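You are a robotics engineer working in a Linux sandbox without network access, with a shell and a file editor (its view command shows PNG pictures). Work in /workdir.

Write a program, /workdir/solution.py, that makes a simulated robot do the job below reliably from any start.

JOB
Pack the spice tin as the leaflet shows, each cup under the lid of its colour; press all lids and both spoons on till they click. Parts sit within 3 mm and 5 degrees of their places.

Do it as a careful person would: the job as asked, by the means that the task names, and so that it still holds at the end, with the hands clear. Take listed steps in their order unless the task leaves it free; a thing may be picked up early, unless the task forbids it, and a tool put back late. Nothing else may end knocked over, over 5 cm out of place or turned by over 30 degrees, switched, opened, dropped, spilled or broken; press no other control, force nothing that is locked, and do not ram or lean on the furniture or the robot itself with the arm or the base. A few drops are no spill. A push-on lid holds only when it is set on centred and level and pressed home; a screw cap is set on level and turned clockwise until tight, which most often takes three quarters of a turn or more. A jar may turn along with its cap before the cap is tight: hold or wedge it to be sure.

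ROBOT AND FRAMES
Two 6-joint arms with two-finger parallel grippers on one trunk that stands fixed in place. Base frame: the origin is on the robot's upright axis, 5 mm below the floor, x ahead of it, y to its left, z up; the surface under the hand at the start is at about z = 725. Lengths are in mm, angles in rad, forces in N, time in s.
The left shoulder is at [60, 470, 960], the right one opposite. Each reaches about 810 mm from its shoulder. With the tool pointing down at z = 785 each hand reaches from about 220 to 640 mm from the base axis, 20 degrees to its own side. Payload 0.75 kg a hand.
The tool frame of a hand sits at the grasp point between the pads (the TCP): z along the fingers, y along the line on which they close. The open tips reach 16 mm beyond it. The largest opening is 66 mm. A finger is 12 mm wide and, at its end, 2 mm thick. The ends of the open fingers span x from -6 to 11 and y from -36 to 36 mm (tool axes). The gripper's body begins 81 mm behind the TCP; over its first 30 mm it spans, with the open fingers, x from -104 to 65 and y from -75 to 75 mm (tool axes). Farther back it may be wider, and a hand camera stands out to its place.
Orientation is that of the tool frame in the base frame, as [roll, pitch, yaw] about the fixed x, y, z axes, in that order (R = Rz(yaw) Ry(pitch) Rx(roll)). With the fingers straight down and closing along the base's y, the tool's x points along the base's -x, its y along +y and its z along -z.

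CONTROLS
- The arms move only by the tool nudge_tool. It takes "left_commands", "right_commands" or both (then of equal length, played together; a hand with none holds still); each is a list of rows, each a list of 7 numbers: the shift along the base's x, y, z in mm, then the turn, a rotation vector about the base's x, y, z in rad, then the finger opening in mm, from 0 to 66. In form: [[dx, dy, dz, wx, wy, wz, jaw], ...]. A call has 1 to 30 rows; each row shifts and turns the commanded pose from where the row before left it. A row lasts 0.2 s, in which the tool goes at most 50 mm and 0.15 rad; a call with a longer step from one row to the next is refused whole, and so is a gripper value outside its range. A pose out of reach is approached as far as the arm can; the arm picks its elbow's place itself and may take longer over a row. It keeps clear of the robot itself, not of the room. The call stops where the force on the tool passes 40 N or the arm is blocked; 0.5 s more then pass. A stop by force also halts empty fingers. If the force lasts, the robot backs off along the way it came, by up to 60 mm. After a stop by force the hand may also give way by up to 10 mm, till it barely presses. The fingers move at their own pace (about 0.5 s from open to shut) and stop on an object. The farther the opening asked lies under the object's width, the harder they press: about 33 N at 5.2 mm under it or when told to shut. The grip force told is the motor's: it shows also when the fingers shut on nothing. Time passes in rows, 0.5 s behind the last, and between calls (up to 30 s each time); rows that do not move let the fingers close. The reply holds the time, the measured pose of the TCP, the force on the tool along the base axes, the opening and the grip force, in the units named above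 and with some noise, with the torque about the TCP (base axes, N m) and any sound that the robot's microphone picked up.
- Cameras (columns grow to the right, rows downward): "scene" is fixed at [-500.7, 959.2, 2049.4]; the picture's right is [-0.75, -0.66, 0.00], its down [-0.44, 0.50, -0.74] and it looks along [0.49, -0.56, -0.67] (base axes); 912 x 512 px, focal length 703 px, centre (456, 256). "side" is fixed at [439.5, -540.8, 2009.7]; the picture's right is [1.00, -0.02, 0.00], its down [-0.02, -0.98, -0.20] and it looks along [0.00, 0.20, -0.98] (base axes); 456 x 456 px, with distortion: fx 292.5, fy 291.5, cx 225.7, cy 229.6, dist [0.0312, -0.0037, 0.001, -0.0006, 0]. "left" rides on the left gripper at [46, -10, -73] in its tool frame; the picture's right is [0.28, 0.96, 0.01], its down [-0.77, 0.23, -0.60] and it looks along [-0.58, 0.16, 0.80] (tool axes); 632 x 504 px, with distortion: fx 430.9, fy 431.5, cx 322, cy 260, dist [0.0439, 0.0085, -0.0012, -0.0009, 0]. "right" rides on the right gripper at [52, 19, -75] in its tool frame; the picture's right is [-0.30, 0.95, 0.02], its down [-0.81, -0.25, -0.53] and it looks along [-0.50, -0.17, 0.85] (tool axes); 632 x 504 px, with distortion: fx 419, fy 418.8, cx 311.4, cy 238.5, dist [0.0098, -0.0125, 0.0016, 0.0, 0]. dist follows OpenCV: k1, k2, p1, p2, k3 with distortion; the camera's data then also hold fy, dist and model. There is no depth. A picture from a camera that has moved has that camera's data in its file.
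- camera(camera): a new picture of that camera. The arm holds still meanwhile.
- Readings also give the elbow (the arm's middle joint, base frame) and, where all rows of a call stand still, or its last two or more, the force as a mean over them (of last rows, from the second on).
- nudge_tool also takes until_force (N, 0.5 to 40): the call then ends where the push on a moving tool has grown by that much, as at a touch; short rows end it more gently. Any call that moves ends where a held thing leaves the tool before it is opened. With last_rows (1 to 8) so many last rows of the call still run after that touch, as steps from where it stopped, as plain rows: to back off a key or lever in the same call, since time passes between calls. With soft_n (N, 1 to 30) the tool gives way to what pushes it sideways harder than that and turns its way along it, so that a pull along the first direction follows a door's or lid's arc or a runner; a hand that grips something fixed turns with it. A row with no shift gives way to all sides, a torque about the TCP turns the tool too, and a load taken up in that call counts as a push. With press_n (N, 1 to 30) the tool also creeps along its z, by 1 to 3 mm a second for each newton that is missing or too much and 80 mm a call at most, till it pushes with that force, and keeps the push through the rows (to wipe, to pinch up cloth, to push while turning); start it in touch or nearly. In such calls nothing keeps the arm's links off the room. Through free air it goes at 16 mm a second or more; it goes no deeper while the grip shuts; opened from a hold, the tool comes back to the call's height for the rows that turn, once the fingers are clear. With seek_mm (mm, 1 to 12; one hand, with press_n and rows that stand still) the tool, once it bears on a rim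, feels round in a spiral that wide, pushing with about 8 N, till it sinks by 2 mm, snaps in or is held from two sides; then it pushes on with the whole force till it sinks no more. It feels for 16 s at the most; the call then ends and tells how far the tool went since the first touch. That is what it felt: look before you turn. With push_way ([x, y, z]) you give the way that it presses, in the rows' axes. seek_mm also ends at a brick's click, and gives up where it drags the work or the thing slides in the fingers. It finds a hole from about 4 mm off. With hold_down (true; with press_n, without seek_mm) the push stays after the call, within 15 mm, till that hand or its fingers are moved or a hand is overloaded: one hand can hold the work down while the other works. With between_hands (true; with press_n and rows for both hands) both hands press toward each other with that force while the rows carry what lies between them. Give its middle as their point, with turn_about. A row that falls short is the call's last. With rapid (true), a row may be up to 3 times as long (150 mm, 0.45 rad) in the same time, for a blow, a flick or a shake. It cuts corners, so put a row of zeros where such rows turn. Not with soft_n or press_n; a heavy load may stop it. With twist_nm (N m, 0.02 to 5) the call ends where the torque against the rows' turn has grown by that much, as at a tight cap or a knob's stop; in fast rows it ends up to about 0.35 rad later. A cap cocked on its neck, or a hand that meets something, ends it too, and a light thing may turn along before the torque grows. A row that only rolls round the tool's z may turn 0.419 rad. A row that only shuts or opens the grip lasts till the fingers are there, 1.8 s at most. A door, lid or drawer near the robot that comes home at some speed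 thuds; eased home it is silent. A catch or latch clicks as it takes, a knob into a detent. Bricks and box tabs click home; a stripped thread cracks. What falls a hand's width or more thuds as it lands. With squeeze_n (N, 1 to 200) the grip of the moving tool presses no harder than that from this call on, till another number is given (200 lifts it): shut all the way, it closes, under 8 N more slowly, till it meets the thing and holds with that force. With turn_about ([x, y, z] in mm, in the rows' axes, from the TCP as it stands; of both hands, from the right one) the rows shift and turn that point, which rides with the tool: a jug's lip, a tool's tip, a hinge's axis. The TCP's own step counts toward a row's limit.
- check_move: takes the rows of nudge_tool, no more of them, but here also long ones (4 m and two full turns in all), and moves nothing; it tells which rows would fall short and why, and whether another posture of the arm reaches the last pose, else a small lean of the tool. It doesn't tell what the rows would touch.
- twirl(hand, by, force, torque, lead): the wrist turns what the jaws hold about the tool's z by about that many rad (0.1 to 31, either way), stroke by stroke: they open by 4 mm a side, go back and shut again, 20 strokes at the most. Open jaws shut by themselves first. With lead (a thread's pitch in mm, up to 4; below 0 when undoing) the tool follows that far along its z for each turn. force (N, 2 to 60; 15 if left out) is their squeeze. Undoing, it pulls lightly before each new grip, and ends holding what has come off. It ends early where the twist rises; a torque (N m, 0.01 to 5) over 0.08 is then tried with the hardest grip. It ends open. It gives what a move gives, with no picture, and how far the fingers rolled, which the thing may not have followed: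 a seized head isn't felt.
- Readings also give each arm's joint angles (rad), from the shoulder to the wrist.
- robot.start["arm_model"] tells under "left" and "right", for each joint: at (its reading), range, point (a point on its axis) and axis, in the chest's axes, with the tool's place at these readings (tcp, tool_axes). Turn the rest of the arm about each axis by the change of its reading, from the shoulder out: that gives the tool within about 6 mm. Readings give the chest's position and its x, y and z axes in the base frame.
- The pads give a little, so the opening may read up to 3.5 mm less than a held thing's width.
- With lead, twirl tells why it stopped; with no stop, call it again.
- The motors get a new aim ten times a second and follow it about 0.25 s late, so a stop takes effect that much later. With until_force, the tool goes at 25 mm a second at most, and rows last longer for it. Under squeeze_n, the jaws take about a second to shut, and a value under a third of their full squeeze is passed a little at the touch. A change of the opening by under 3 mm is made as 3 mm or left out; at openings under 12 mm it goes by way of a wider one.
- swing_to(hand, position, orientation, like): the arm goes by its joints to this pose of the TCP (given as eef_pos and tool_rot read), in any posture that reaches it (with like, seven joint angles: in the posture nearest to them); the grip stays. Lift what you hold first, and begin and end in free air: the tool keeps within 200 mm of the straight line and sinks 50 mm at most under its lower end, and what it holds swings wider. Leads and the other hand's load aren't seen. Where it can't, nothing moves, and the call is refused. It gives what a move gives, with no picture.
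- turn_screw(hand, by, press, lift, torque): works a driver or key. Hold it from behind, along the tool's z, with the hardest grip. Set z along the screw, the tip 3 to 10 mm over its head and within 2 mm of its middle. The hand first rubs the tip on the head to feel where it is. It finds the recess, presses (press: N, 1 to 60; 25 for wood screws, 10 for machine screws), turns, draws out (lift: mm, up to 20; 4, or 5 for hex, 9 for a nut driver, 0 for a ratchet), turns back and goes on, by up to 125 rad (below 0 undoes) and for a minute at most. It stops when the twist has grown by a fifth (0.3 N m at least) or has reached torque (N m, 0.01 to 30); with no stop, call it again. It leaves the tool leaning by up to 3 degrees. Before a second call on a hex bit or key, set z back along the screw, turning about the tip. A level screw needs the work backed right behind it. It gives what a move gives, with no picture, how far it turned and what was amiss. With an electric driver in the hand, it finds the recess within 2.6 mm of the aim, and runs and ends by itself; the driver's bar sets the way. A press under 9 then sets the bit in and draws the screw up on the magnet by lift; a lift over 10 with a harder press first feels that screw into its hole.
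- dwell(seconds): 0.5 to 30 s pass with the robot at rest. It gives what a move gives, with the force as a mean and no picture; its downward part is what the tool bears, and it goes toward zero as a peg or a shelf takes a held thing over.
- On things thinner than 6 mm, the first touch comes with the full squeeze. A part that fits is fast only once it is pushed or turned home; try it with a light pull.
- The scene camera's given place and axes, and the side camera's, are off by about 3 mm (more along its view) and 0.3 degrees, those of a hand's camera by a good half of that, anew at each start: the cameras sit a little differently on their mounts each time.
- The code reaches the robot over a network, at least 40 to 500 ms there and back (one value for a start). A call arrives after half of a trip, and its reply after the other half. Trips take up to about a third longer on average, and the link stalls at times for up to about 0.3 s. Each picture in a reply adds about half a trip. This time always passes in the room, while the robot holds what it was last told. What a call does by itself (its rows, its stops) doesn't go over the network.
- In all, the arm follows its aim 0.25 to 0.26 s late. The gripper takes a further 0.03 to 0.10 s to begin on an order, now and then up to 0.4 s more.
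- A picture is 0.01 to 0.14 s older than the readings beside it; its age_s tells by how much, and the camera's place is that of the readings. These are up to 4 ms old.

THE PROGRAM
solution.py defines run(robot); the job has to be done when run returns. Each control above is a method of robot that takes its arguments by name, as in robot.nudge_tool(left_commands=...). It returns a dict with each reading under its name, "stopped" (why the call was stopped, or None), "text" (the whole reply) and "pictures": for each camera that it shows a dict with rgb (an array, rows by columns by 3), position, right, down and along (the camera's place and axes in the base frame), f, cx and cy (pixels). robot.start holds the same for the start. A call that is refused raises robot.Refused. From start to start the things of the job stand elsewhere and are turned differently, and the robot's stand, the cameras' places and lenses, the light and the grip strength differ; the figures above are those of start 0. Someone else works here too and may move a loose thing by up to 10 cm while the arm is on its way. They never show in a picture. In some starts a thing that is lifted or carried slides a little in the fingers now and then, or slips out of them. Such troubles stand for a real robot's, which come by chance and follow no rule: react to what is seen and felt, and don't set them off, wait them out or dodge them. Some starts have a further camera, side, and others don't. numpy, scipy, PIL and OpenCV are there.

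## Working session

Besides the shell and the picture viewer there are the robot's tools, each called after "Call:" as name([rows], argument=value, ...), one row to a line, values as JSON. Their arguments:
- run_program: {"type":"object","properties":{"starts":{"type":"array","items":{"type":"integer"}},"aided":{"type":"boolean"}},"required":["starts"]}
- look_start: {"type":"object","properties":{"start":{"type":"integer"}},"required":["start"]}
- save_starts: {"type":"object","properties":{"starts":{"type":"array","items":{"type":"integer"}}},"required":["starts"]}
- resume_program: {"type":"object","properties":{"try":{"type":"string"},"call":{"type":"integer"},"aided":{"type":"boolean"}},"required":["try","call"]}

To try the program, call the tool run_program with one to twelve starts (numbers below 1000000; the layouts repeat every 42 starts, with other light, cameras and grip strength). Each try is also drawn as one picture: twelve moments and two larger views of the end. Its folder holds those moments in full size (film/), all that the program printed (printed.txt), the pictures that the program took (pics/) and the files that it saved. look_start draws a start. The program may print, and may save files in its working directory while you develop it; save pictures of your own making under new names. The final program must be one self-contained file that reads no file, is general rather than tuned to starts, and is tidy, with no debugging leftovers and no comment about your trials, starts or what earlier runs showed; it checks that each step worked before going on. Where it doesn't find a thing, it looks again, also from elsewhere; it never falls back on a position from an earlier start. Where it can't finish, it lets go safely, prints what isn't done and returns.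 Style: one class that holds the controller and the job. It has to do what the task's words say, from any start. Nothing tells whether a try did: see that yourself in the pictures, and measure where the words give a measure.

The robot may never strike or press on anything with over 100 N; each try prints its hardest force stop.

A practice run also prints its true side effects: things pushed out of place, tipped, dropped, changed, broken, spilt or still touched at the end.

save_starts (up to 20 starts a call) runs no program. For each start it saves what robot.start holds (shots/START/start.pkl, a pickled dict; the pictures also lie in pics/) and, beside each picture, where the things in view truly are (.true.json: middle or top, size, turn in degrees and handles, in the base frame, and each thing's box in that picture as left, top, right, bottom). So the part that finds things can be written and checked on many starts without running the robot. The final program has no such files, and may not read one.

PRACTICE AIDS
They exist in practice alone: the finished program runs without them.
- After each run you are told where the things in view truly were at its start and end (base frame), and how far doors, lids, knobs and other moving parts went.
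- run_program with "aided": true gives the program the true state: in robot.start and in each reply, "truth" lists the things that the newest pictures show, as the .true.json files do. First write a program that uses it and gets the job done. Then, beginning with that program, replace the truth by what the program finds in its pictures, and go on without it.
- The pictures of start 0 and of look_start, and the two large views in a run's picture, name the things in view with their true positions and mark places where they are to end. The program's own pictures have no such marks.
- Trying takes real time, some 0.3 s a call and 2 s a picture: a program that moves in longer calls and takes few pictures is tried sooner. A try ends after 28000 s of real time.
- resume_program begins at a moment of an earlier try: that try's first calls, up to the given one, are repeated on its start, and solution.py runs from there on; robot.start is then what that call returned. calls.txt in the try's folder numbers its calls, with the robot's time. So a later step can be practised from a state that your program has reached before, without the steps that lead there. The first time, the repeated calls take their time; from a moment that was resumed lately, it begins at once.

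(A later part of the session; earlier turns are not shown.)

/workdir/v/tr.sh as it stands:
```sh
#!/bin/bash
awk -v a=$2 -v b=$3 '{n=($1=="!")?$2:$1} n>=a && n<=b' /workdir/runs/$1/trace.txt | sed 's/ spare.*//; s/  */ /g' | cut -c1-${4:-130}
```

View /workdir/v/b.png

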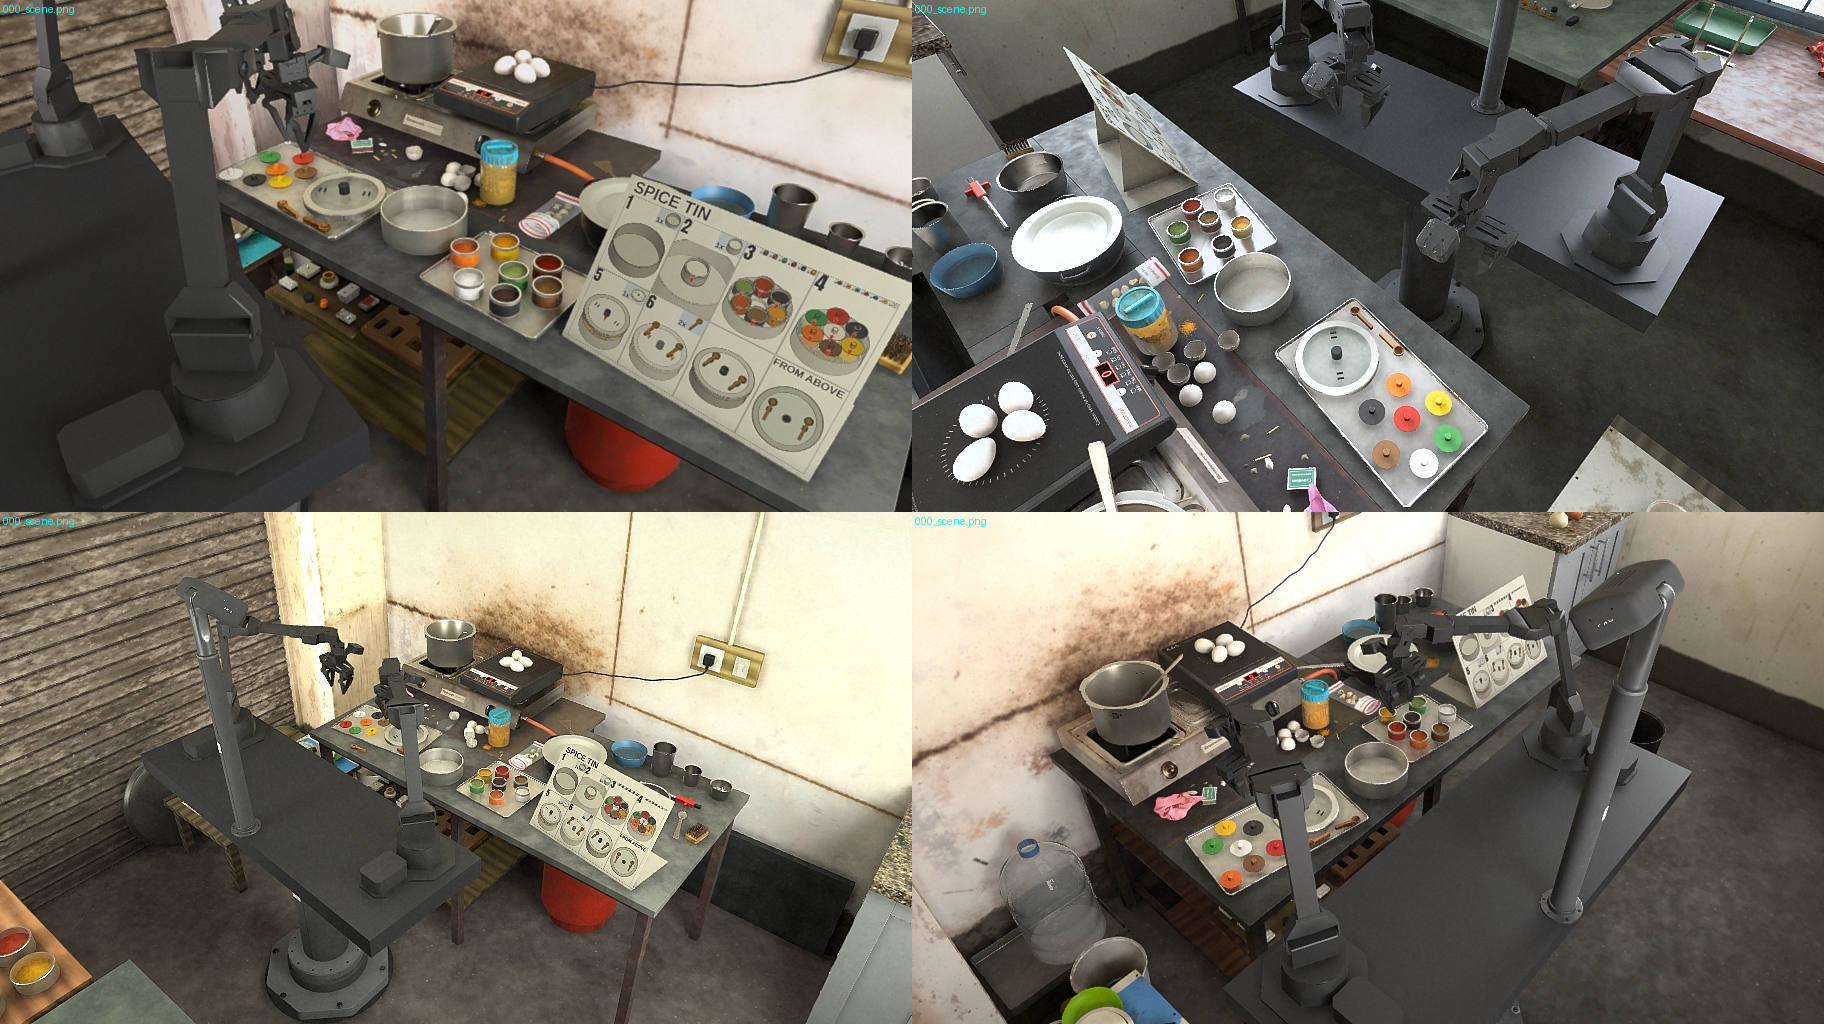

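```bash
cd /workdir && bash v/tr.sh 032_start11 288 322 110 | grep -v -E "HOLD|GUIDE" | sed 's/goal \[[^]]*\]//' | head -40
```

```text
 288 SEE [299.2 -59. 724.7] head 150.4 ['tin', 'yellow cup', 'black cup', 'brown cup'] [0.3 0.6 0.9 0.3 0.5 0.
289 630.5 l  miss [-0.5 2.3 -2.6] [ 6.1 2.4 -0.4] F [-8.8 23.5 0.6] w 11.9
290 632.6 l  miss [ 0.2 -1.2 0.8] [-2.2 -0.5 0.8] F [-1.7 3.1 5.1] w 11.9
291 634.5 l  miss [ 0.4 -1.4 1.9] [-5.1 -2.8 0.5] F [ 2.5 -5.8 5.3] w 11.9
292 635.9 l  miss [-0.9 0.5 -2.2] [2.3 2.9 1. ] F [ 9.6 -24.8 -5.7] w 11.9
293 637.1 l  miss [-0.1 1.1 0.9] [2.3 3. 0. ] F [-9.1 22.3 1.2] w 11.9
294 638.5 l  miss [ 0.6 0.6 -0.9] [ 0.2 -0.1 0.5] F [-9.8 24.3 1.7] w 11.9
295 639.8 l  miss [ 0.1 -0.4 0.5] [ 0.5 0.3 -1.9] F [-8.8 23.6 1.6] w 11.9
296 641.5 l  miss [ 0.5 -2.1 3.2] [-9.6 -2.4 0.7] F [ 3.6 -5.1 5.9] w 11.9
 296 PRESS0 [ 0.5 -2.4 4.2] F [6. 1.6 5.9]
 297 PRESS [ 0. -1. 1.7] F [15.1 0.5 10.9] 12.1 None
 298 PRESS [ 0.1 -1. 1.5] F [ 1. -0.1 10.4] 12.1 None
 299 PRESS [ 0.1 -1. 1.5] F [12.8 -0.8 13.5] 12.1 None
 300 PRESS [-0.1 -0.6 1.2] F [ 2.1 -0.1 11.8] 12.1 None
 301 PRESS [-0.2 -0.2 0.7] F [16.8 0.2 17.1] 12.1 None
 ! 302 {'heard': 'snap'}
 302 PRESS [-1.1 3. -4.6] F [-2.3 0.3 12.5] 12.2 snap
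 303 PRESS [-1.2 2.9 -5. ] F [12.1 -0.6 8.9] 12.1 None
304 652.2 l  miss [-0.6 1.4 -2.6] [ 9.3 0. -1.7] F [ 7. -17.4 -7.1] w 12.1
305 653.8 l  miss [-0.7 1. 0.1] [-0.7 -0.8 -0.6] F [-8.6 23. 2.7] w 12.1
306 655.1 l  miss [-0.2 -0.4 0.6] [ 0.9 3.2 -0.2] F [-9.3 23.8 3.9] w 12.1
308 659.5 l  miss [-1. 0.4 -3.8] [ 8.6 7.5 -2. ] F [-2.2 3.3 -8.3] w 28.1
 308 TRANSFER black lid
309 663.5 l  miss [ 0.6 -0.5 1.9] [0.9 0.2 1.3] F [ 2.3 -1.9 7.7] w 66.1
312 667.3 l  miss [-2.9 0.5 -0.3] [ 3.7 7. -0.5] F [-4.4 1.4 5.9] w 28.1
313 669.0 l  miss [ 1.3 -0.2 0.2] [ 2.7 -2.3 -1.5] F [-9.6 2.9 7.4] w 28.1
314 671.1 l  miss [ 3.5 -1.5 1.3] [ -6.7 -11.5 0.2] F [ 3.8 -3.2 7.2] w 28.1
315 672.6 l  miss [-0.2 0.3 -0.8] [1.6 1.4 4.9] F [11.2 -3.3 -6.9] w 28.1
317 676.6 l  miss [-2.6 2.7 -2.5] [3.5 5.5 1.6] F [ -2.7 1.6 -11.3] w 12.1
319 682.0 l  miss [ 0.3 -0.6 1. ] [-4.9 -3.6 -5.4] F [ 2.6 -5.4 5.1] w 12.1
 320 SEE [297.8 -57.4 724.7] head 150.7 ['tin', 'white lid', 'black cup', 'orange cup'] [1.6 1.2 1.6 0.9 1.7 0
321 685.0 l  miss [-0.1 1.8 -2.6] [10.9 5.1 4.5] F [-8.5 27. -0.6] w 12.1
322 686.9 l  miss [ 0.4 -1.3 1.2] [-3.5 -1.2 -0.9] F [ 2.9 -7.5 4.6] w 12.1
```

```bash
cd /workdir && cat > v/pr.py <<'E'
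import re,sys,glob,numpy as np
np.set_printoptions(precision=1,suppress=True,linewidth=200)
for f in sorted(glob.glob('/workdir/runs/%s/trace.txt'%sys.argv[1])):
    P=[];name=''
    def out():
        if not P: return
        k=[i for i,p in enumerate(P) if p[2]];k=k[0] if k else None;j=(k or len(P)-1)-1
        print(f.split('/')[-2][9:],name[:11].ljust(11),'0:',P[0][0],'1:',P[min(1,j)][0],'pre',P[j][0],'F',P[j][1][2],('post %s'%P[-1][0]) if k else 'FAIL')
    for l in open(f):
        if 'PRESS0' in l or 'TRANSFER' in l: out();P=[]
        if 'TRANSFER' in l: name=l.split('TRANSFER ')[1].strip()
        if 'PRESS' in l: a=[np.array(x.split(),float) for x in re.findall(r'\[([^]]*)\]',l)];P.append((a[0],a[1],'snap' in l))
    out()
E
python v/pr.py '032*' | grep -v spoon | sed 's/  */ /g'
```

```text
11 white lid 0: [ 1. -2. 4.2] 1: [-1. 0.5 0.7] pre [-0.9 1. -0.8] F 12.1 post [-1.5 2. -1.9]
11 yellow lid 0: [ 0.5 -2.4 4.2] 1: [ 0. -1. 1.7] pre [-0.2 -0.2 0.7] F 17.1 post [-1.2 2.9 -5. ]
11 black lid 0: [ 0.8 -1.8 3.6] 1: [-0. 0. 0.3] pre [-0.1 0.1 0.2] F 9.8 post [-0.1 -0.2 -1.1]
11 red lid 0: [ 0.3 -0.8 3.3] 1: [ 0.6 -0.4 1.1] pre [ 0.5 -0.7 0.7] F 9.2 post [ 0.2 -0.4 -0.5]
11 green lid 0: [0.8 1.3 3.9] 1: [1.3 0.8 0.3] pre [ 1. 1. -0.2] F 11.2 post [ 1.4 0.4 -1.1]
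11 orange lid 0: [-0.3 1. 1.2] 1: [-0.1 0.8 0.9] pre [-0.3 0.4 -2.6] F 21.1 post [ 0.4 -0.4 -3.7]
11 brown lid 0: [-0.6 0.9 0.7] 1: [-0.6 0.8 0.3] pre [0. 0.2 0.1] F 16.8 post [-0.6 0.4 -1. ]
11 glass lid 0: [ 0.5 -0.9 3.4] 1: [ 0.4 -0.4 1.4] pre [ 0.2 -0. -0.2] F 19.1 post [-0.1 -0.2 -1. ]
19 white lid 0: [ 1. -1.6 8. ] 1: [ 1.5 -2.2 7.3] pre [-2.9 2.3 -2.2] F 23.2 FAIL
19 white lid 0: [ 0.5 -0.4 2.1] 1: [ 0.5 -0.4 1. ] pre [-0.7 1.2 -1.1] F 21.6 post [-1.8 2.4 -2.2]
19 yellow lid 0: [ 0.6 -1.5 5. ] 1: [ 0.2 -0.6 1.5] pre [-1.2 2.2 -1.2] F 23.4 post [-0.6 0.4 -2.4]
19 black lid 0: [ 1.8 -1.7 3.5] 1: [ 2.3 -1.7 1.7] pre [0.2 1. 2. ] F 11.5 post [-0.8 1.7 1. ]
19 red lid 0: [0.2 0.5 1.9] 1: [0.1 0.5 1.4] pre [ 0.1 0.4 -0.2] F 20.9 post [ 0.1 0.4 -1.5]
19 green lid 0: [0.4 0.1 1.6] 1: [ 0.6 -0.1 1.3] pre [ 0.7 -0.5 1. ] F 11.2 post [ 0.3 -0.4 -0.1]
19 orange lid 0: [ 1.7 -2.1 2.8] 1: [ 1.5 -1.8 1.9] pre [ 0.3 -0.3 1.1] F 12.2 post [-0.7 0.7 0.1]
19 brown lid 0: [-0.1 0.9 3.9] 1: [-0.1 1. 1.4] pre [-0.6 1. -3.1] F 18.6 post [-0.6 1. -6.5]
19 glass lid 0: [ 0. -0.2 2.3] 1: [-0.1 0.4 0.8] pre [-0.1 0.4 0.5] F 21.5 post [-0.2 0.2 -0.7]
36 white lid 0: [-0.6 0.1 0.8] 1: [-0.4 0. 0.7] pre [-1.4 -0.8 -2.2] F 18.8 post [-1.7 -0.4 -4.5]
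36 yellow lid 0: [ 0.1 -0.4 0.8] 1: [ 0.1 -0.5 0.1] pre [-0.3 -0.4 0.2] F 12.0 post [-0.1 -0.1 -0.7]
36 black lid 0: [3.9 1.7 4.4] 1: [1.1 0.4 1.6] pre [-1.9 -0.7 -1.9] F 33.9 FAIL
36 black lid 0: [ 0.5 -0.3 1.9] 1: [2.3 0.6 1.1] pre [-1. 0.2 -0.7] F 31.5 FAIL
36 black lid 0: [0.4 0.4 1.7] 1: [1. 0.5 0.8] pre [0.5 0.2 0.4] F 13.6 post [ 0.2 -0. -0.8]
36 red lid 0: [0. 0.7 1.7] 1: [-0.2 0.5 1. ] pre [-0.3 0.3 0.4] F 15.2 post [-0.5 0.6 -0.5]
36 green lid 0: [0.8 0.3 3. ] 1: [-0. -0.5 0.7] pre [ 0.3 -0.4 0.2] F 10.4 post [-0.1 -0.4 -0.9]
36 orange lid 0: [0.6 0.2 2.4] 1: [ 0.1 -0.5 0.9] pre [-1.3 -1.3 -3.7] F 22.0 post [-1.1 -1.2 -4.5]
36 brown lid 0: [ 0.7 -0.1 3.5] 1: [-0. -1. 1.7] pre [-0.9 -0.9 -4.4] F 30.4 FAIL
36 brown lid 0: [-1.6 -1.2 2. ] 1: [-1.6 -1.2 1.6] pre [-0.2 0.1 1. ] F 31.7 FAIL
36 brown lid 0: [-0.2 0.1 1.1] 1: [0. 0.4 1. ] pre [0.7 1. 0.4] F 15.6 post [ 0.4 0.8 -0.4]
36 glass lid 0: [-1.2 -1.6 0.9] 1: [-0.2 -1. 0.5] pre [-0.5 -0.8 0. ] F 19.8 post [-0.9 -0.9 -0.8]
36 second spoo 0: [0.5 0.2 3. ] 1: [1. 0.5 2.9] pre [ 1.3 -0. 2.8] F 30.1 FAIL
36 second spoo 0: [0.9 0.8 4.2] 1: [0.5 0.8 3.5] pre [ 0.8 -0. 3.3] F 33.0 FAIL
36 second spoo 0: [0.2 0.4 3.4] 1: [0.3 0.3 3.3] pre [ 0.7 -0.2 2.8] F 30.8 FAIL
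36 second spoo 0: [0.2 0.5 3.9] 1: [0. 0.6 3.1] pre [-0.6 -0.7 -0.2] F 32.9 FAIL
36 second spoo 0: [0.8 0.2 3.9] 1: [0.9 0.3 3.6] pre [-0.2 -0.6 -1. ] F 16.5 post [-0. -0.5 -1.5]
```

```bash
cd /workdir && bash v/tr.sh 032_start36 699 770 150 | grep -v -E "GUIDE|goal" | sed 's/ None//' | awk 'NR%1==0' | cut -c1-150; ls runs/032_start36/fit_7[0-5]* | xargs -n1 basename | tr '\n' ' '
```

```text
 703 HOLD brown lid w 11.5 [-0.4 -0.9 0.8] [15.4 -3.6 0.1]
 705 HOLD brown lid w 11.5 [ 0.3 0.1 -0.3] [ 2.8 1.6 -0. ]
 705 SEE [ 440.8 -236.6 717.8] head -153.5 ['white lid', 'yellow lid', 'red lid', 'green lid', 'brown cup'] [0.2 2.4 0.1 2.5 0.8 0.5 1.7]
 715 PRESS0 [ 0.7 -0.1 3.5] F [3. 0.8 4.8]
 716 PRESS [-0. -1. 1.7] F [ 4.7 -0. 6.2] 11.5
 717 PRESS [ 0.2 -0.9 1.3] F [4. 0.8 9.1] 11.5
 718 PRESS [ 0.2 -1. 1.2] F [ 6.9 -0.2 10.6] 11.5
 719 PRESS [ 0. -0.9 0.8] F [-1.3 -0.4 12.4] 11.5
 720 PRESS [-0.2 -1. 0.7] F [-9.8 -0.3 14.9] 11.5
 721 PRESS [-0.3 -1.1 0.6] F [-3.6 -1.5 18.1] 11.5
 722 PRESS [-0.5 -1.3 0.2] F [-7.8 -2.3 19.3] 11.8
 723 PRESS [-0.8 -1.2 -1.2] F [-6.1 -2.3 21.2] 11.8
 724 PRESS [-1.2 -1.3 -3.5] F [-10.9 -1.8 21.8] 11.8
 725 PRESS [-1.1 -1.2 -4.3] F [-13.9 -1.5 22.4] 11.8
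 726 PRESS [-1. -1.1 -4.3] F [-14.3 -1.8 26.3] 11.8
 727 PRESS [-0.9 -0.9 -4.4] F [-17.6 -2.4 30.4] 11.8
 728 PRESS [-0.8 -0.4 -4.2] F [ 8.8 0.4 10.5] 11.5
 728 TROUBLE put the brown lid did not click
 730 HOLD brown lid w 11.5 [-0.3 -0.1 -4.7] [3. 8.6 0.2]
 732 HOLD brown lid w 11.5 [ 0.1 -0. -0.1] [-3.1 1. 0. ]
 732 SEE [ 440.4 -237.1 717.9] head -153.3 ['white lid', 'yellow lid', 'red lid', 'brown cup'] [0.5 2.2 0.2 2.3 0.9 0.4 1.3]
 740 PRESS0 [-1.6 -1.2 2. ] F [ 5.4 -0.6 5.2]
 741 PRESS [-1.6 -1.2 1.6] F [-11.5 -0. 9.4] 11.5
 742 PRESS [-1.6 -1.1 1.4] F [-11.8 0.1 13.8] 11.5
 743 PRESS [-0.8 -0.1 1.1] F [-13.3 0.9 15.5] 11.5
 744 PRESS [-0.8 -0.1 1.1] F [-10.3 0.2 18.7] 11.5
 745 PRESS [-0.5 0.1 1. ] F [-15.3 0.7 20. ] 11.5
 746 PRESS [-0.4 0.1 1. ] F [-8.9 1.8 22.4] 11.5
 747 PRESS [-0.4 0.2 0.9] F [-14.2 1.4 24.5] 11.5
 748 PRESS [-0.2 0.1 1.1] F [-15.3 0.8 25.6] 11.5
 749 PRESS [-0.2 0.1 1. ] F [-14.8 0.9 31.7] 11.8
 750 PRESS [-0.3 0.4 1. ] F [-7.9 0.2 9.7] 11.8
 750 TROUBLE put the brown lid did not click
 752 HOLD brown lid w 11.5 [ 0.1 0. -0. ] [1.3 8.5 0.2]
 754 HOLD brown lid w 11.5 [ 0. -0. 0.] [0.2 0.5 0. ]
 754 SEE [ 440.3 -237. 718. ] head -152.8 ['white lid', 'yellow lid', 'red lid', 'green lid', 'orange lid', 'brown cup'] [0.5 1. 0.7 2.1 0.9 2.1 2.9]
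 762 PRESS0 [-0.2 0.1 1.1] F [-10.8 -1.1 5.2]
 763 PRESS [0. 0.4 1. ] F [-9.9 -1.3 6.8] 11.5
 764 PRESS [0.4 0.9 0.7] F [-7.6 -1.1 9.5] 11.5
 765 PRESS [0.4 0.9 0.5] F [-14. -0.5 10.6] 11.5
 766 PRESS [0.6 0.9 0.4] F [ 5.3 -1.3 15.2] 11.5
 767 PRESS [0.7 1. 0.4] F [ 4.3 -0.7 15.6] 11.5
 ! 768 {'heard': 'snap'}
 768 PRESS [ 0.4 0.5 -0.4] F [ 5.9 0.2 14.5] 11.8 snap
 769 PRESS [ 0.4 0.8 -0.4] F [-11.4 0.3 7. ] 11.5
fit_703_1.jpg fit_705_1.jpg fit_705_2.jpg fit_705_3.jpg fit_705_4.jpg fit_705_5.jpg fit_705_6.jpg fit_705_7.jpg fit_705_8.jpg fit_730_1.jpg fit_732_1.jpg fit_732_2.jpg fit_732_3.jpg fit_732_4.jpg fit_732_5.jpg fit_732_6.jpg fit_732_7.jpg fit_732_8.jpg fit_732_9.jpg fit_752_1.jpg fit_754_1.jpg fit_754_2.jpg fit_754_3.jpg fit_754_4.jpg fit_754_5.jpg fit_754_6.jpg fit_754_7.jpg 
```

```bash
cd /workdir; wc -l src/*; cat src/a_head* src/b_geom* src/c_calib*
```

```text
   34 src/a_head.py
  230 src/b_geom.py
  104 src/c_calib.py
  179 src/d_vision.py
   68 src/e_parts.py
  120 src/g_control.py
  153 src/h_see.py
  137 src/i_plan.py
  213 src/j_skills.py
  109 src/k_job.py
 1347 total
"""Packs the spice tin with two soft arms that are guided by their hand cameras."""
from itertools import product

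import cv2
import numpy as np
from scipy import sparse
from scipy.optimize import linear_sum_assignment
from scipy.sparse.csgraph import connected_components
from scipy.spatial import ConvexHull, cKDTree
from scipy.spatial.transform import Rotation

HANDS = ("right", "left")
JOINTS = [0, 1, 3, 4, 5, 6]  # the readings list a seventh joint that cannot move
UP = np.array([0.0, 0.0, 1.0])
OPEN = 66.0
REACH = 590.0  # of the wrist from the shoulder
EASY_REACH = 570.0  # beyond this, the joints' friction reads as nearly enough force to stop the arm
HIGH = 1085.0  # a tool at this height clears everything on the table
STAND = (182.0, 815.0, 28.0)  # the robot's own plate: its front edge, middle height and half thickness
DETOUR = 4.0  # what setting a part down on its way costs, in the planner's measure of awkwardness
SHIFT = 90.0  # the farthest that the tin is drawn toward the arms
HOPELESS = 150.0  # a carry that costs more is not tried
STIFFNESS = 1000.0 * np.array([200, 265, 400, 150, 100, 100])  # of the joints, in N mm a radian
TIP = np.array([3.0, 0.0, 16.5])  # the point between the fingertips, in tool axes
# Sections of a finger: z, its edges in x, and its faces in y from half the opening.
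FINGER = np.array([[16.5, -2.0, 8.0, 0.15, 2.3], [-38.5, -21.5, 19.3, 5.5, 25.5],
                   [-49.0, -25.5, 30.0, 6.5, 27.5], [-61.0, -29.0, 30.0, 7.0, 28.0]])


class Record:
    """A bundle of named values."""

    def __init__(self, **values):
        self.__dict__.update(values)


# ---------------------------------------------------------------- geometry

def turn(vector):
    """Rotation matrix of a rotation vector."""
    return cv2.Rodrigues(np.asarray(vector, float))[0]


def turn_of(matrix):
    """Rotation vector of a rotation matrix."""
    return Rotation.from_matrix(matrix).as_rotvec()


def norm(a):
    return np.linalg.norm(a, axis=-1)


def wrap(angle):
    return (angle + np.pi) % (2 * np.pi) - np.pi


def way(angle):
    """Level unit vectors for headings."""
    return np.stack([np.cos(angle), np.sin(angle), np.zeros(np.shape(angle))], -1)


def heading_of(vector):
    return np.arctan2(vector[..., 1], vector[..., 0])


def tool_axes(heading, lean):
    """Fingers down with their tips swung by lean toward heading; they close level, across it."""
    return turn(UP * heading) @ turn([0, -lean, 0]) @ np.diag([-1.0, 1.0, -1.0])


def forward(arm, q):
    """Tool place, tool axes and Jacobian at the joint angles q."""
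    R, t = np.eye(3), np.zeros(3)
    axes, points = np.empty((6, 3)), np.empty((6, 3))
    for i, (axis, point, angle) in enumerate(zip(arm.hinges, arm.points, q - arm.q0)):
        axes[i], points[i] = R @ axis, R @ point + t
        R = R @ turn(axis * angle)
        t = points[i] - R @ point
    p = R @ arm.p0 + t
    return p, R @ arm.R0, np.vstack([np.cross(axes, p - points).T, axes.T])


def inverse(arm, p, R, seed, any_heading=False):
    """Joint angles near the seed that come closest to the tool pose."""
    q, weight = seed.copy(), np.array([1, 1, 1, 300, 300, 0.0 if any_heading else 150.0])
    for _ in range(80):
        at, axes, J = forward(arm, q)
        rest = R @ axes.T
        miss = np.r_[p - at, rest[2, 1], -rest[2, 0], np.arctan2(rest[1, 0] - rest[0, 1], rest[0, 0] + rest[1, 1])]
        J = J * weight[:, None]
        step = np.linalg.solve(J.T @ J + 30 * np.eye(6), J.T @ (miss * weight) + 5 * (seed - q))
        q = np.clip(q + step / max(1, np.abs(step).max() / 0.25), *arm.limits)
        if norm(step) < 1e-4:
            break
    return q


def posture(arm, p, R):
    """Rough joint angles for a tool pose, with the elbow up and the forearm unrolled."""
    wrist = p - arm.tool_length * R[:, 2] - arm.shoulder
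    heading, rise = heading_of(wrist), np.arcsin(wrist[2] / norm(wrist))
    bend = np.arccos(min(norm(wrist) / arm.span, 0.99))
    dip = np.arctan2(-R[2, 2], R[:, 2] @ way(heading))
    return np.array([arm.side * heading, np.pi / 2 - bend - rise - arm.straight, arm.straight + 2 * bend, 0,
                     dip - bend + rise, arm.side * wrap(heading + np.pi / 2 - heading_of(R[:, 1]))])


def bearing(arm, place):
    return heading_of(place - arm.shoulder)


def stretch(arm, p, R):
    """How far the wrist lies from the shoulder at a tool pose."""
    return norm(p - arm.tool_length * R[..., 2] - arm.shoulder)


def in_reach(arm, p, R, reach=EASY_REACH):
    """A tool place, drawn toward the shoulder as far as the arm needs."""
    for _ in range(200):
        if stretch(arm, p, R) > reach:
            p = p - 2 * way(bearing(arm, p))
    return p


def lean_for(arm, lean):
    """The given lean, unless the arm has a load to keep level."""
    return np.arctan2(-arm.hold_axes[0, 2], -arm.hold_axes[2, 2]) if arm.load else lean


def holds(arm):
    """Whether a load still keeps the fingers from where they were sent."""
    return arm.load is not None and abs(arm.width - arm.jaw) > 2.5


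def gaze(arm, spot, height, swing, lean):
    """A tool pose at a given height whose camera has the spot in sight, beside the fingers."""
    axes = tool_axes(bearing(arm, spot) + swing * arm.side, lean_for(arm, lean))
    ray, eye = axes @ arm.eye_axes @ [0, -0.2, 1], axes @ arm.eye
    place = spot + ray * (height + eye[2] - spot[2]) / ray[2] - eye
    place[0] = max(place[0], 260)
    return in_reach(arm, place, axes), axes


def lead(arm, q, sense):
    """How far each joint's aim lies ahead of the joint while it moves in the given sense."""
    lever = np.abs(forward(arm, q)[2][2]) / 500
    friction = np.array([0.0015, 0.004 + 0.015 * lever[1], 0.004, 0.001, 0.003, 0.0015])
    return sense * friction - lever * [0, 0.024, 0.011, 0, 0, 0]


def arm_of(start, hand):
    """The record of one arm: its model, its calibration and what it was last told."""
    model, chest = start["arm_model"][hand], np.array(start["chest position"])
    axes = np.array(model["axis"])[JOINTS]
    arm = Record(hand=hand, q0=np.array(model["at"])[JOINTS], hinges=axes / norm(axes)[:, None],
                 points=np.array(model["point"])[JOINTS] + chest, p0=np.array(model["tcp"]) + chest,
                 R0=turn(turn_of(np.array(model["tool_axes"]).T)),
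                 limits=np.array(model["range"])[JOINTS].T + [[0.02], [-0.02]])
    arm.shoulder, elbow, wrist = arm.points[[1, 2, 4]]
    arm.side = -np.sign(arm.shoulder[1])  # the left arm mirrors the right one
    upper, fore = elbow - arm.shoulder, wrist - elbow
    arm.straight = arm.q0[2] - np.arccos(upper @ fore / norm(upper) / norm(fore))
    arm.limits[0, 2] = arm.straight + 0.25
    arm.span, arm.tool_length = norm(upper) + norm(fore), norm(arm.p0 - wrist)
    place, lens = camera_pose(start["pictures"][hand])
    arm.eye, arm.eye_axes = arm.R0.T @ (place - arm.p0), arm.R0.T @ lens
    arm.errors = np.zeros(12)  # joint zeros, then the camera's shift and turn on its bracket
    arm.q, arm.aim, arm.sense = arm.q0.copy(), arm.q0.copy(), np.zeros(6)
    arm.jaw, arm.width, arm.load, arm.parked = OPEN, OPEN, None, False
    return arm


def joints_of(arm, reply):
    """The joint readings, sharpened by the finer reading of the tool's place."""
    q = np.array(reply[arm.hand + "_joint angles"])[JOINTS]
    p, R, J = forward(arm, q)
    read = Rotation.from_euler("xyz", reply[arm.hand + "_tool_rot"]).as_matrix()
    weight = np.repeat([1 / 0.1, 1 / 0.0006], 3)
    miss, J = np.r_[reply[arm.hand + "_eef_pos"] - p, turn_of(read @ R.T)] * weight, J * weight[:, None]
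    return q + np.linalg.solve(J.T @ J + np.eye(6) / 0.0006 ** 2, J.T @ miss)


# ---------------------------------------------------------------- cameras

def camera_pose(picture):
    axes = np.c_[picture["right"], picture["down"], picture["along"]]
    return np.array(picture["position"], float), turn(turn_of(axes))


def view_of(picture, arm):
    """A hand's picture, freed of distortion, with the joint angles at which it was taken."""
    f, rgb = picture["f"], np.ascontiguousarray(picture["rgb"])
    K = np.array([[f, 0, picture["cx"]], [0, picture.get("fy", f), picture["cy"]], [0, 0, 1]], float)
    maps = cv2.initUndistortRectifyMap(K, np.array(picture.get("dist", np.zeros(5)), float), None, K,
                                       rgb.shape[1::-1], cv2.CV_32FC1)
    inside = np.pad(np.ones(np.subtract(rgb.shape[:2], 6), np.uint8), 3)
    view = Record(rgb=cv2.remap(rgb, *maps, cv2.INTER_CUBIC, borderMode=cv2.BORDER_REPLICATE).astype(np.float32),
                  clear=cv2.remap(inside, *maps, cv2.INTER_NEAREST) & inside,
                  K=K, arm=arm, slop=np.zeros(6), q=arm.q.copy(), width=arm.width)
    place, lens = camera_pose(picture)
    p, R, J = forward(arm, view.q)
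    axes = lens @ arm.eye_axes.T
    weight = np.repeat([1 / 0.1, 1 / 0.0004], 3)
    miss, J = np.r_[place - axes @ arm.eye - p, turn_of(axes @ R.T)] * weight, J * weight[:, None]
    view.q += np.linalg.solve(J.T @ J + np.eye(6) / 0.001 ** 2, J.T @ miss)
    pose_view(view)
    return view


def pose_view(view):
    """Puts the tool and the camera of a view where the calibration says that they were."""
    arm = view.arm
    p, axes, view.J = forward(arm, view.q + arm.errors[:6])
    view.p, view.axes = p + view.slop[:3], turn(view.slop[3:]) @ axes
    eye, lens = bracket(arm)
    view.C, view.R = view.p + view.axes @ eye, view.axes @ lens


def bracket(arm):
    """The calibrated place and axes of a hand's camera in its tool frame."""
    twist = turn(arm.errors[9:])
    return twist @ arm.eye + arm.errors[6:9], twist @ arm.eye_axes


def project(view, points):
    local = (points - view.C) @ view.R @ view.K.T
    return np.clip(local[..., :2] / np.maximum(local[..., 2:], 1.0), -20000, 20000)


def hide(view, corners, margin):
    """Marks what a convex body covers in a view as not to be looked at."""
    hull = cv2.convexHull(project(view, corners).round().astype(np.int32))
    cv2.fillConvexPoly(view.clear, hull, 0)
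    cv2.polylines(view.clear, [hull], True, 0, 2 * margin + 1)


def finger_corners(opening):
    """Corners by finger, section and corner, in tool axes."""
    return np.array([[[(x, side * (y + opening / 2), cut[0]) for x in cut[1:3] for y in cut[3:]]
                      for cut in FINGER] for side in (-1, 1)])


def hand_points(opening):
    """Points on the fingers and on the gripper's body, in tool axes."""
    corners = finger_corners(opening)
    corners = np.concatenate([corners, corners[:, :, 1::2].mean(2, keepdims=True)], 2)
    shares = np.linspace(0, 1, 14)[:, None, None, None] ** 1.3
    fingers = corners[:, 0] + shares * (corners[:, 1] - corners[:, 0])
    body = [(x, y * half, z) for x, half, z in ((70, 38, -55), (38, 80, -65), (0, 80, -65), (-38, 80, -65), (-108, 40, -70))
            for y in (-1, -0.5, 0, 0.5, 1)]
    return np.vstack([fingers.reshape(-1, 3), corners[:, 2:].reshape(-1, 3), body])


def hide_fingers(view, margin):
    for finger in finger_corners(view.width) @ view.axes.T + view.p:
        for i in range(len(finger) - 1):
            hide(view, np.vstack(finger[i:i + 2]), margin)


def sample(view, pixels):
    """Colours at a grid of pixels, and which of them are in sight."""
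    pixels = pixels.astype(np.float32)
    return (cv2.remap(view.rgb, pixels, None, cv2.INTER_LINEAR, borderMode=cv2.BORDER_REPLICATE),
            cv2.remap(view.clear, pixels, None, cv2.INTER_NEAREST) > 0)


# ---------------------------------------------------------------- calibration

def find_features(view):
    sift = cv2.SIFT_create(1200, contrastThreshold=0.012, enable_precise_upscale=True)
    spots, looks = sift.detectAndCompute(view.rgb.mean(2).astype(np.uint8), view.clear)
    small = [i for i, spot in enumerate(spots) if spot.size < 10]
    view.spots, view.looks, view.matches = np.zeros((0, 2)), np.zeros((0, 128), np.float32), {}
    if small:
        view.spots = (np.array([spots[i].pt for i in small]) - view.K[:2, 2]) / np.diag(view.K)[:2]
        view.looks = np.sqrt(looks[small] / np.maximum(looks[small].sum(1, keepdims=True), 1))


def match_features(a, b):
    """Pairs of indices of the features that two views have in common."""
    nothing = np.zeros((0, 2), int)
    if min(len(a.spots), len(b.spots)) < 15:
        return nothing
    alike, each = a.looks @ b.looks.T, np.arange(len(a.spots))
    best = np.argpartition(-alike, 1, axis=1)[:, :2]
    apart = np.sqrt(np.maximum(2 - 2 * alike[each[:, None], best], 0))
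    pairs = np.c_[each, best[:, 0]][(apart[:, 0] < 0.78 * apart[:, 1]) & (alike.argmax(0)[best[:, 0]] == each)]
    if len(pairs) < 15:
        return nothing
    fits = cv2.findEssentialMat(a.spots[pairs[:, 0]], b.spots[pairs[:, 1]], np.eye(3), cv2.RANSAC, 0.99, 0.003)[1]
    return pairs[fits[:, 0] > 0] if fits is not None and fits.sum() >= 12 else nothing


def feature_tracks(views):
    """For each sighting of a shared feature: its view, its feature and its place in the view."""
    for view in views:
        if not hasattr(view, "spots"):
            find_features(view)
    first = np.cumsum([0] + [len(view.spots) for view in views])
    links = []
    for i, view in enumerate(views):
        for j in range(i):
            if j not in view.matches:
                view.matches[j] = match_features(view, views[j])
            links.append(view.matches[j] + [first[i], first[j]])
    links = np.vstack(links)
    graph = sparse.coo_matrix((np.ones(len(links)), links.T), shape=(first[-1], first[-1]))
    track = connected_components(graph, directed=False)[1]
    shared = np.bincount(track)[track] >= 2
    return (np.repeat(np.arange(len(views)), np.diff(first))[shared],
            np.unique(track[shared], return_inverse=True)[1], np.vstack([v.spots for v in views])[shared])


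def block_rows(blocks, columns, count):
    """A sparse matrix with one block in each row of blocks."""
    n, height, width = blocks.shape
    return sparse.bsr_matrix((blocks, columns, np.arange(n + 1)), shape=(n * height, count * width)).tocsr()


def calibrate(arms, views):
    """Fits the joints' zeros and the cameras' brackets to the views. Returns the points seen."""
    seen_in, track, spots = feature_tracks(views)
    count, size = track.max() + 1, 12 * len(arms)
    prior = np.r_[np.tile(np.repeat([0.008, 0.04, 1.7, 0.003], 3), len(arms)),
                  np.tile(np.repeat([0.15, 0.0005], 3), len(views))] ** -2.0
    trust = np.ones(len(track))
    for pixels in (60, 40, 25, 15, 10, 6, 4, 2.5, 1.5, 1, 0.8, 0.7, 0.6, 0.6, 0.6, 0.6):
        C, R = np.array([v.C for v in views])[seen_in], np.array([v.R for v in views])[seen_in]
        rays = np.einsum("nij,nj->ni", R, np.c_[spots, np.ones(len(spots))])
        rays /= norm(rays)[:, None]
        across = (np.eye(3) - rays[:, :, None] * rays[:, None]) * (trust[:, None, None] + 1e-6)
        normal, pull = np.tile(1e-12 * np.eye(3), (count, 1, 1)), np.zeros((count, 3, 1))
        np.add.at(normal, track, across)
        np.add.at(pull, track, across @ C[:, :, None])
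        points = np.linalg.solve(normal, pull)[:, :, 0]
        reach = points[track] - C
        local = np.einsum("ni,nij->nj", reach, R)
        depth = np.clip(local[:, 2], 50, 900)
        miss = 400 * (spots - local[:, :2] / depth[:, None])
        trust = (300 / depth) ** 2 / (1 + (norm(miss) / pixels) ** 2) ** 2
        weight = (depth == local[:, 2]) / (1 + (norm(miss) / pixels) ** 2) / max(0.3, pixels / 10)
        slope = np.zeros((len(track), 2, 3))
        slope[:, 0, 0] = slope[:, 1, 1] = 1
        slope[:, :, 2] = -local[:, :2] / depth[:, None]
        slope = (400 * weight / depth)[:, None, None] * slope @ R.transpose(0, 2, 1)
        by_view = block_rows(np.concatenate([-slope, np.cross(slope, reach[:, None])], 2), seen_in, len(views))
        by_point = block_rows(slope, track, count)
        firm = np.tile(1e-9 * np.eye(3), (count, 1, 1))
        np.add.at(firm, track, slope.transpose(0, 2, 1) @ slope)
        spread = np.linalg.inv(firm)
        tie = by_view.T @ by_point
        lean_on, rest = tie @ block_rows(spread, np.arange(count), count), (miss * weight[:, None]).ravel()
        chain = np.zeros((6 * len(views), len(prior)))
        for i, view in enumerate(views):
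            carry, at = np.eye(6), 12 * HANDS.index(view.arm.hand)
            carry[:3, 3:] = np.cross(np.eye(3), view.C - view.p).T
            chain[6 * i:6 * i + 6, at:at + 12] = carry @ np.c_[view.J, np.kron(np.eye(2), view.axes)]
            chain[6 * i:6 * i + 6, size + 6 * i:size + 6 * i + 6] = carry
        state = np.concatenate([arm.errors for arm in arms] + [view.slop for view in views])
        state += np.linalg.solve(chain.T @ (by_view.T @ by_view - lean_on @ tie.T).toarray() @ chain + np.diag(prior),
                                 chain.T @ (by_view.T @ rest - lean_on @ (by_point.T @ rest)) - prior * state)
        for arm, errors in zip(arms, state[:size].reshape(-1, 12)):
            arm.errors = errors
        for view, slop in zip(views, state[size:].reshape(-1, 6)):
            view.slop = slop
            pose_view(view)
    sure = (np.bincount(track, norm(miss) < 1) >= 3) & (np.trace(spread, axis1=1, axis2=2) < 4 ** 2)
    return points[sure]
```

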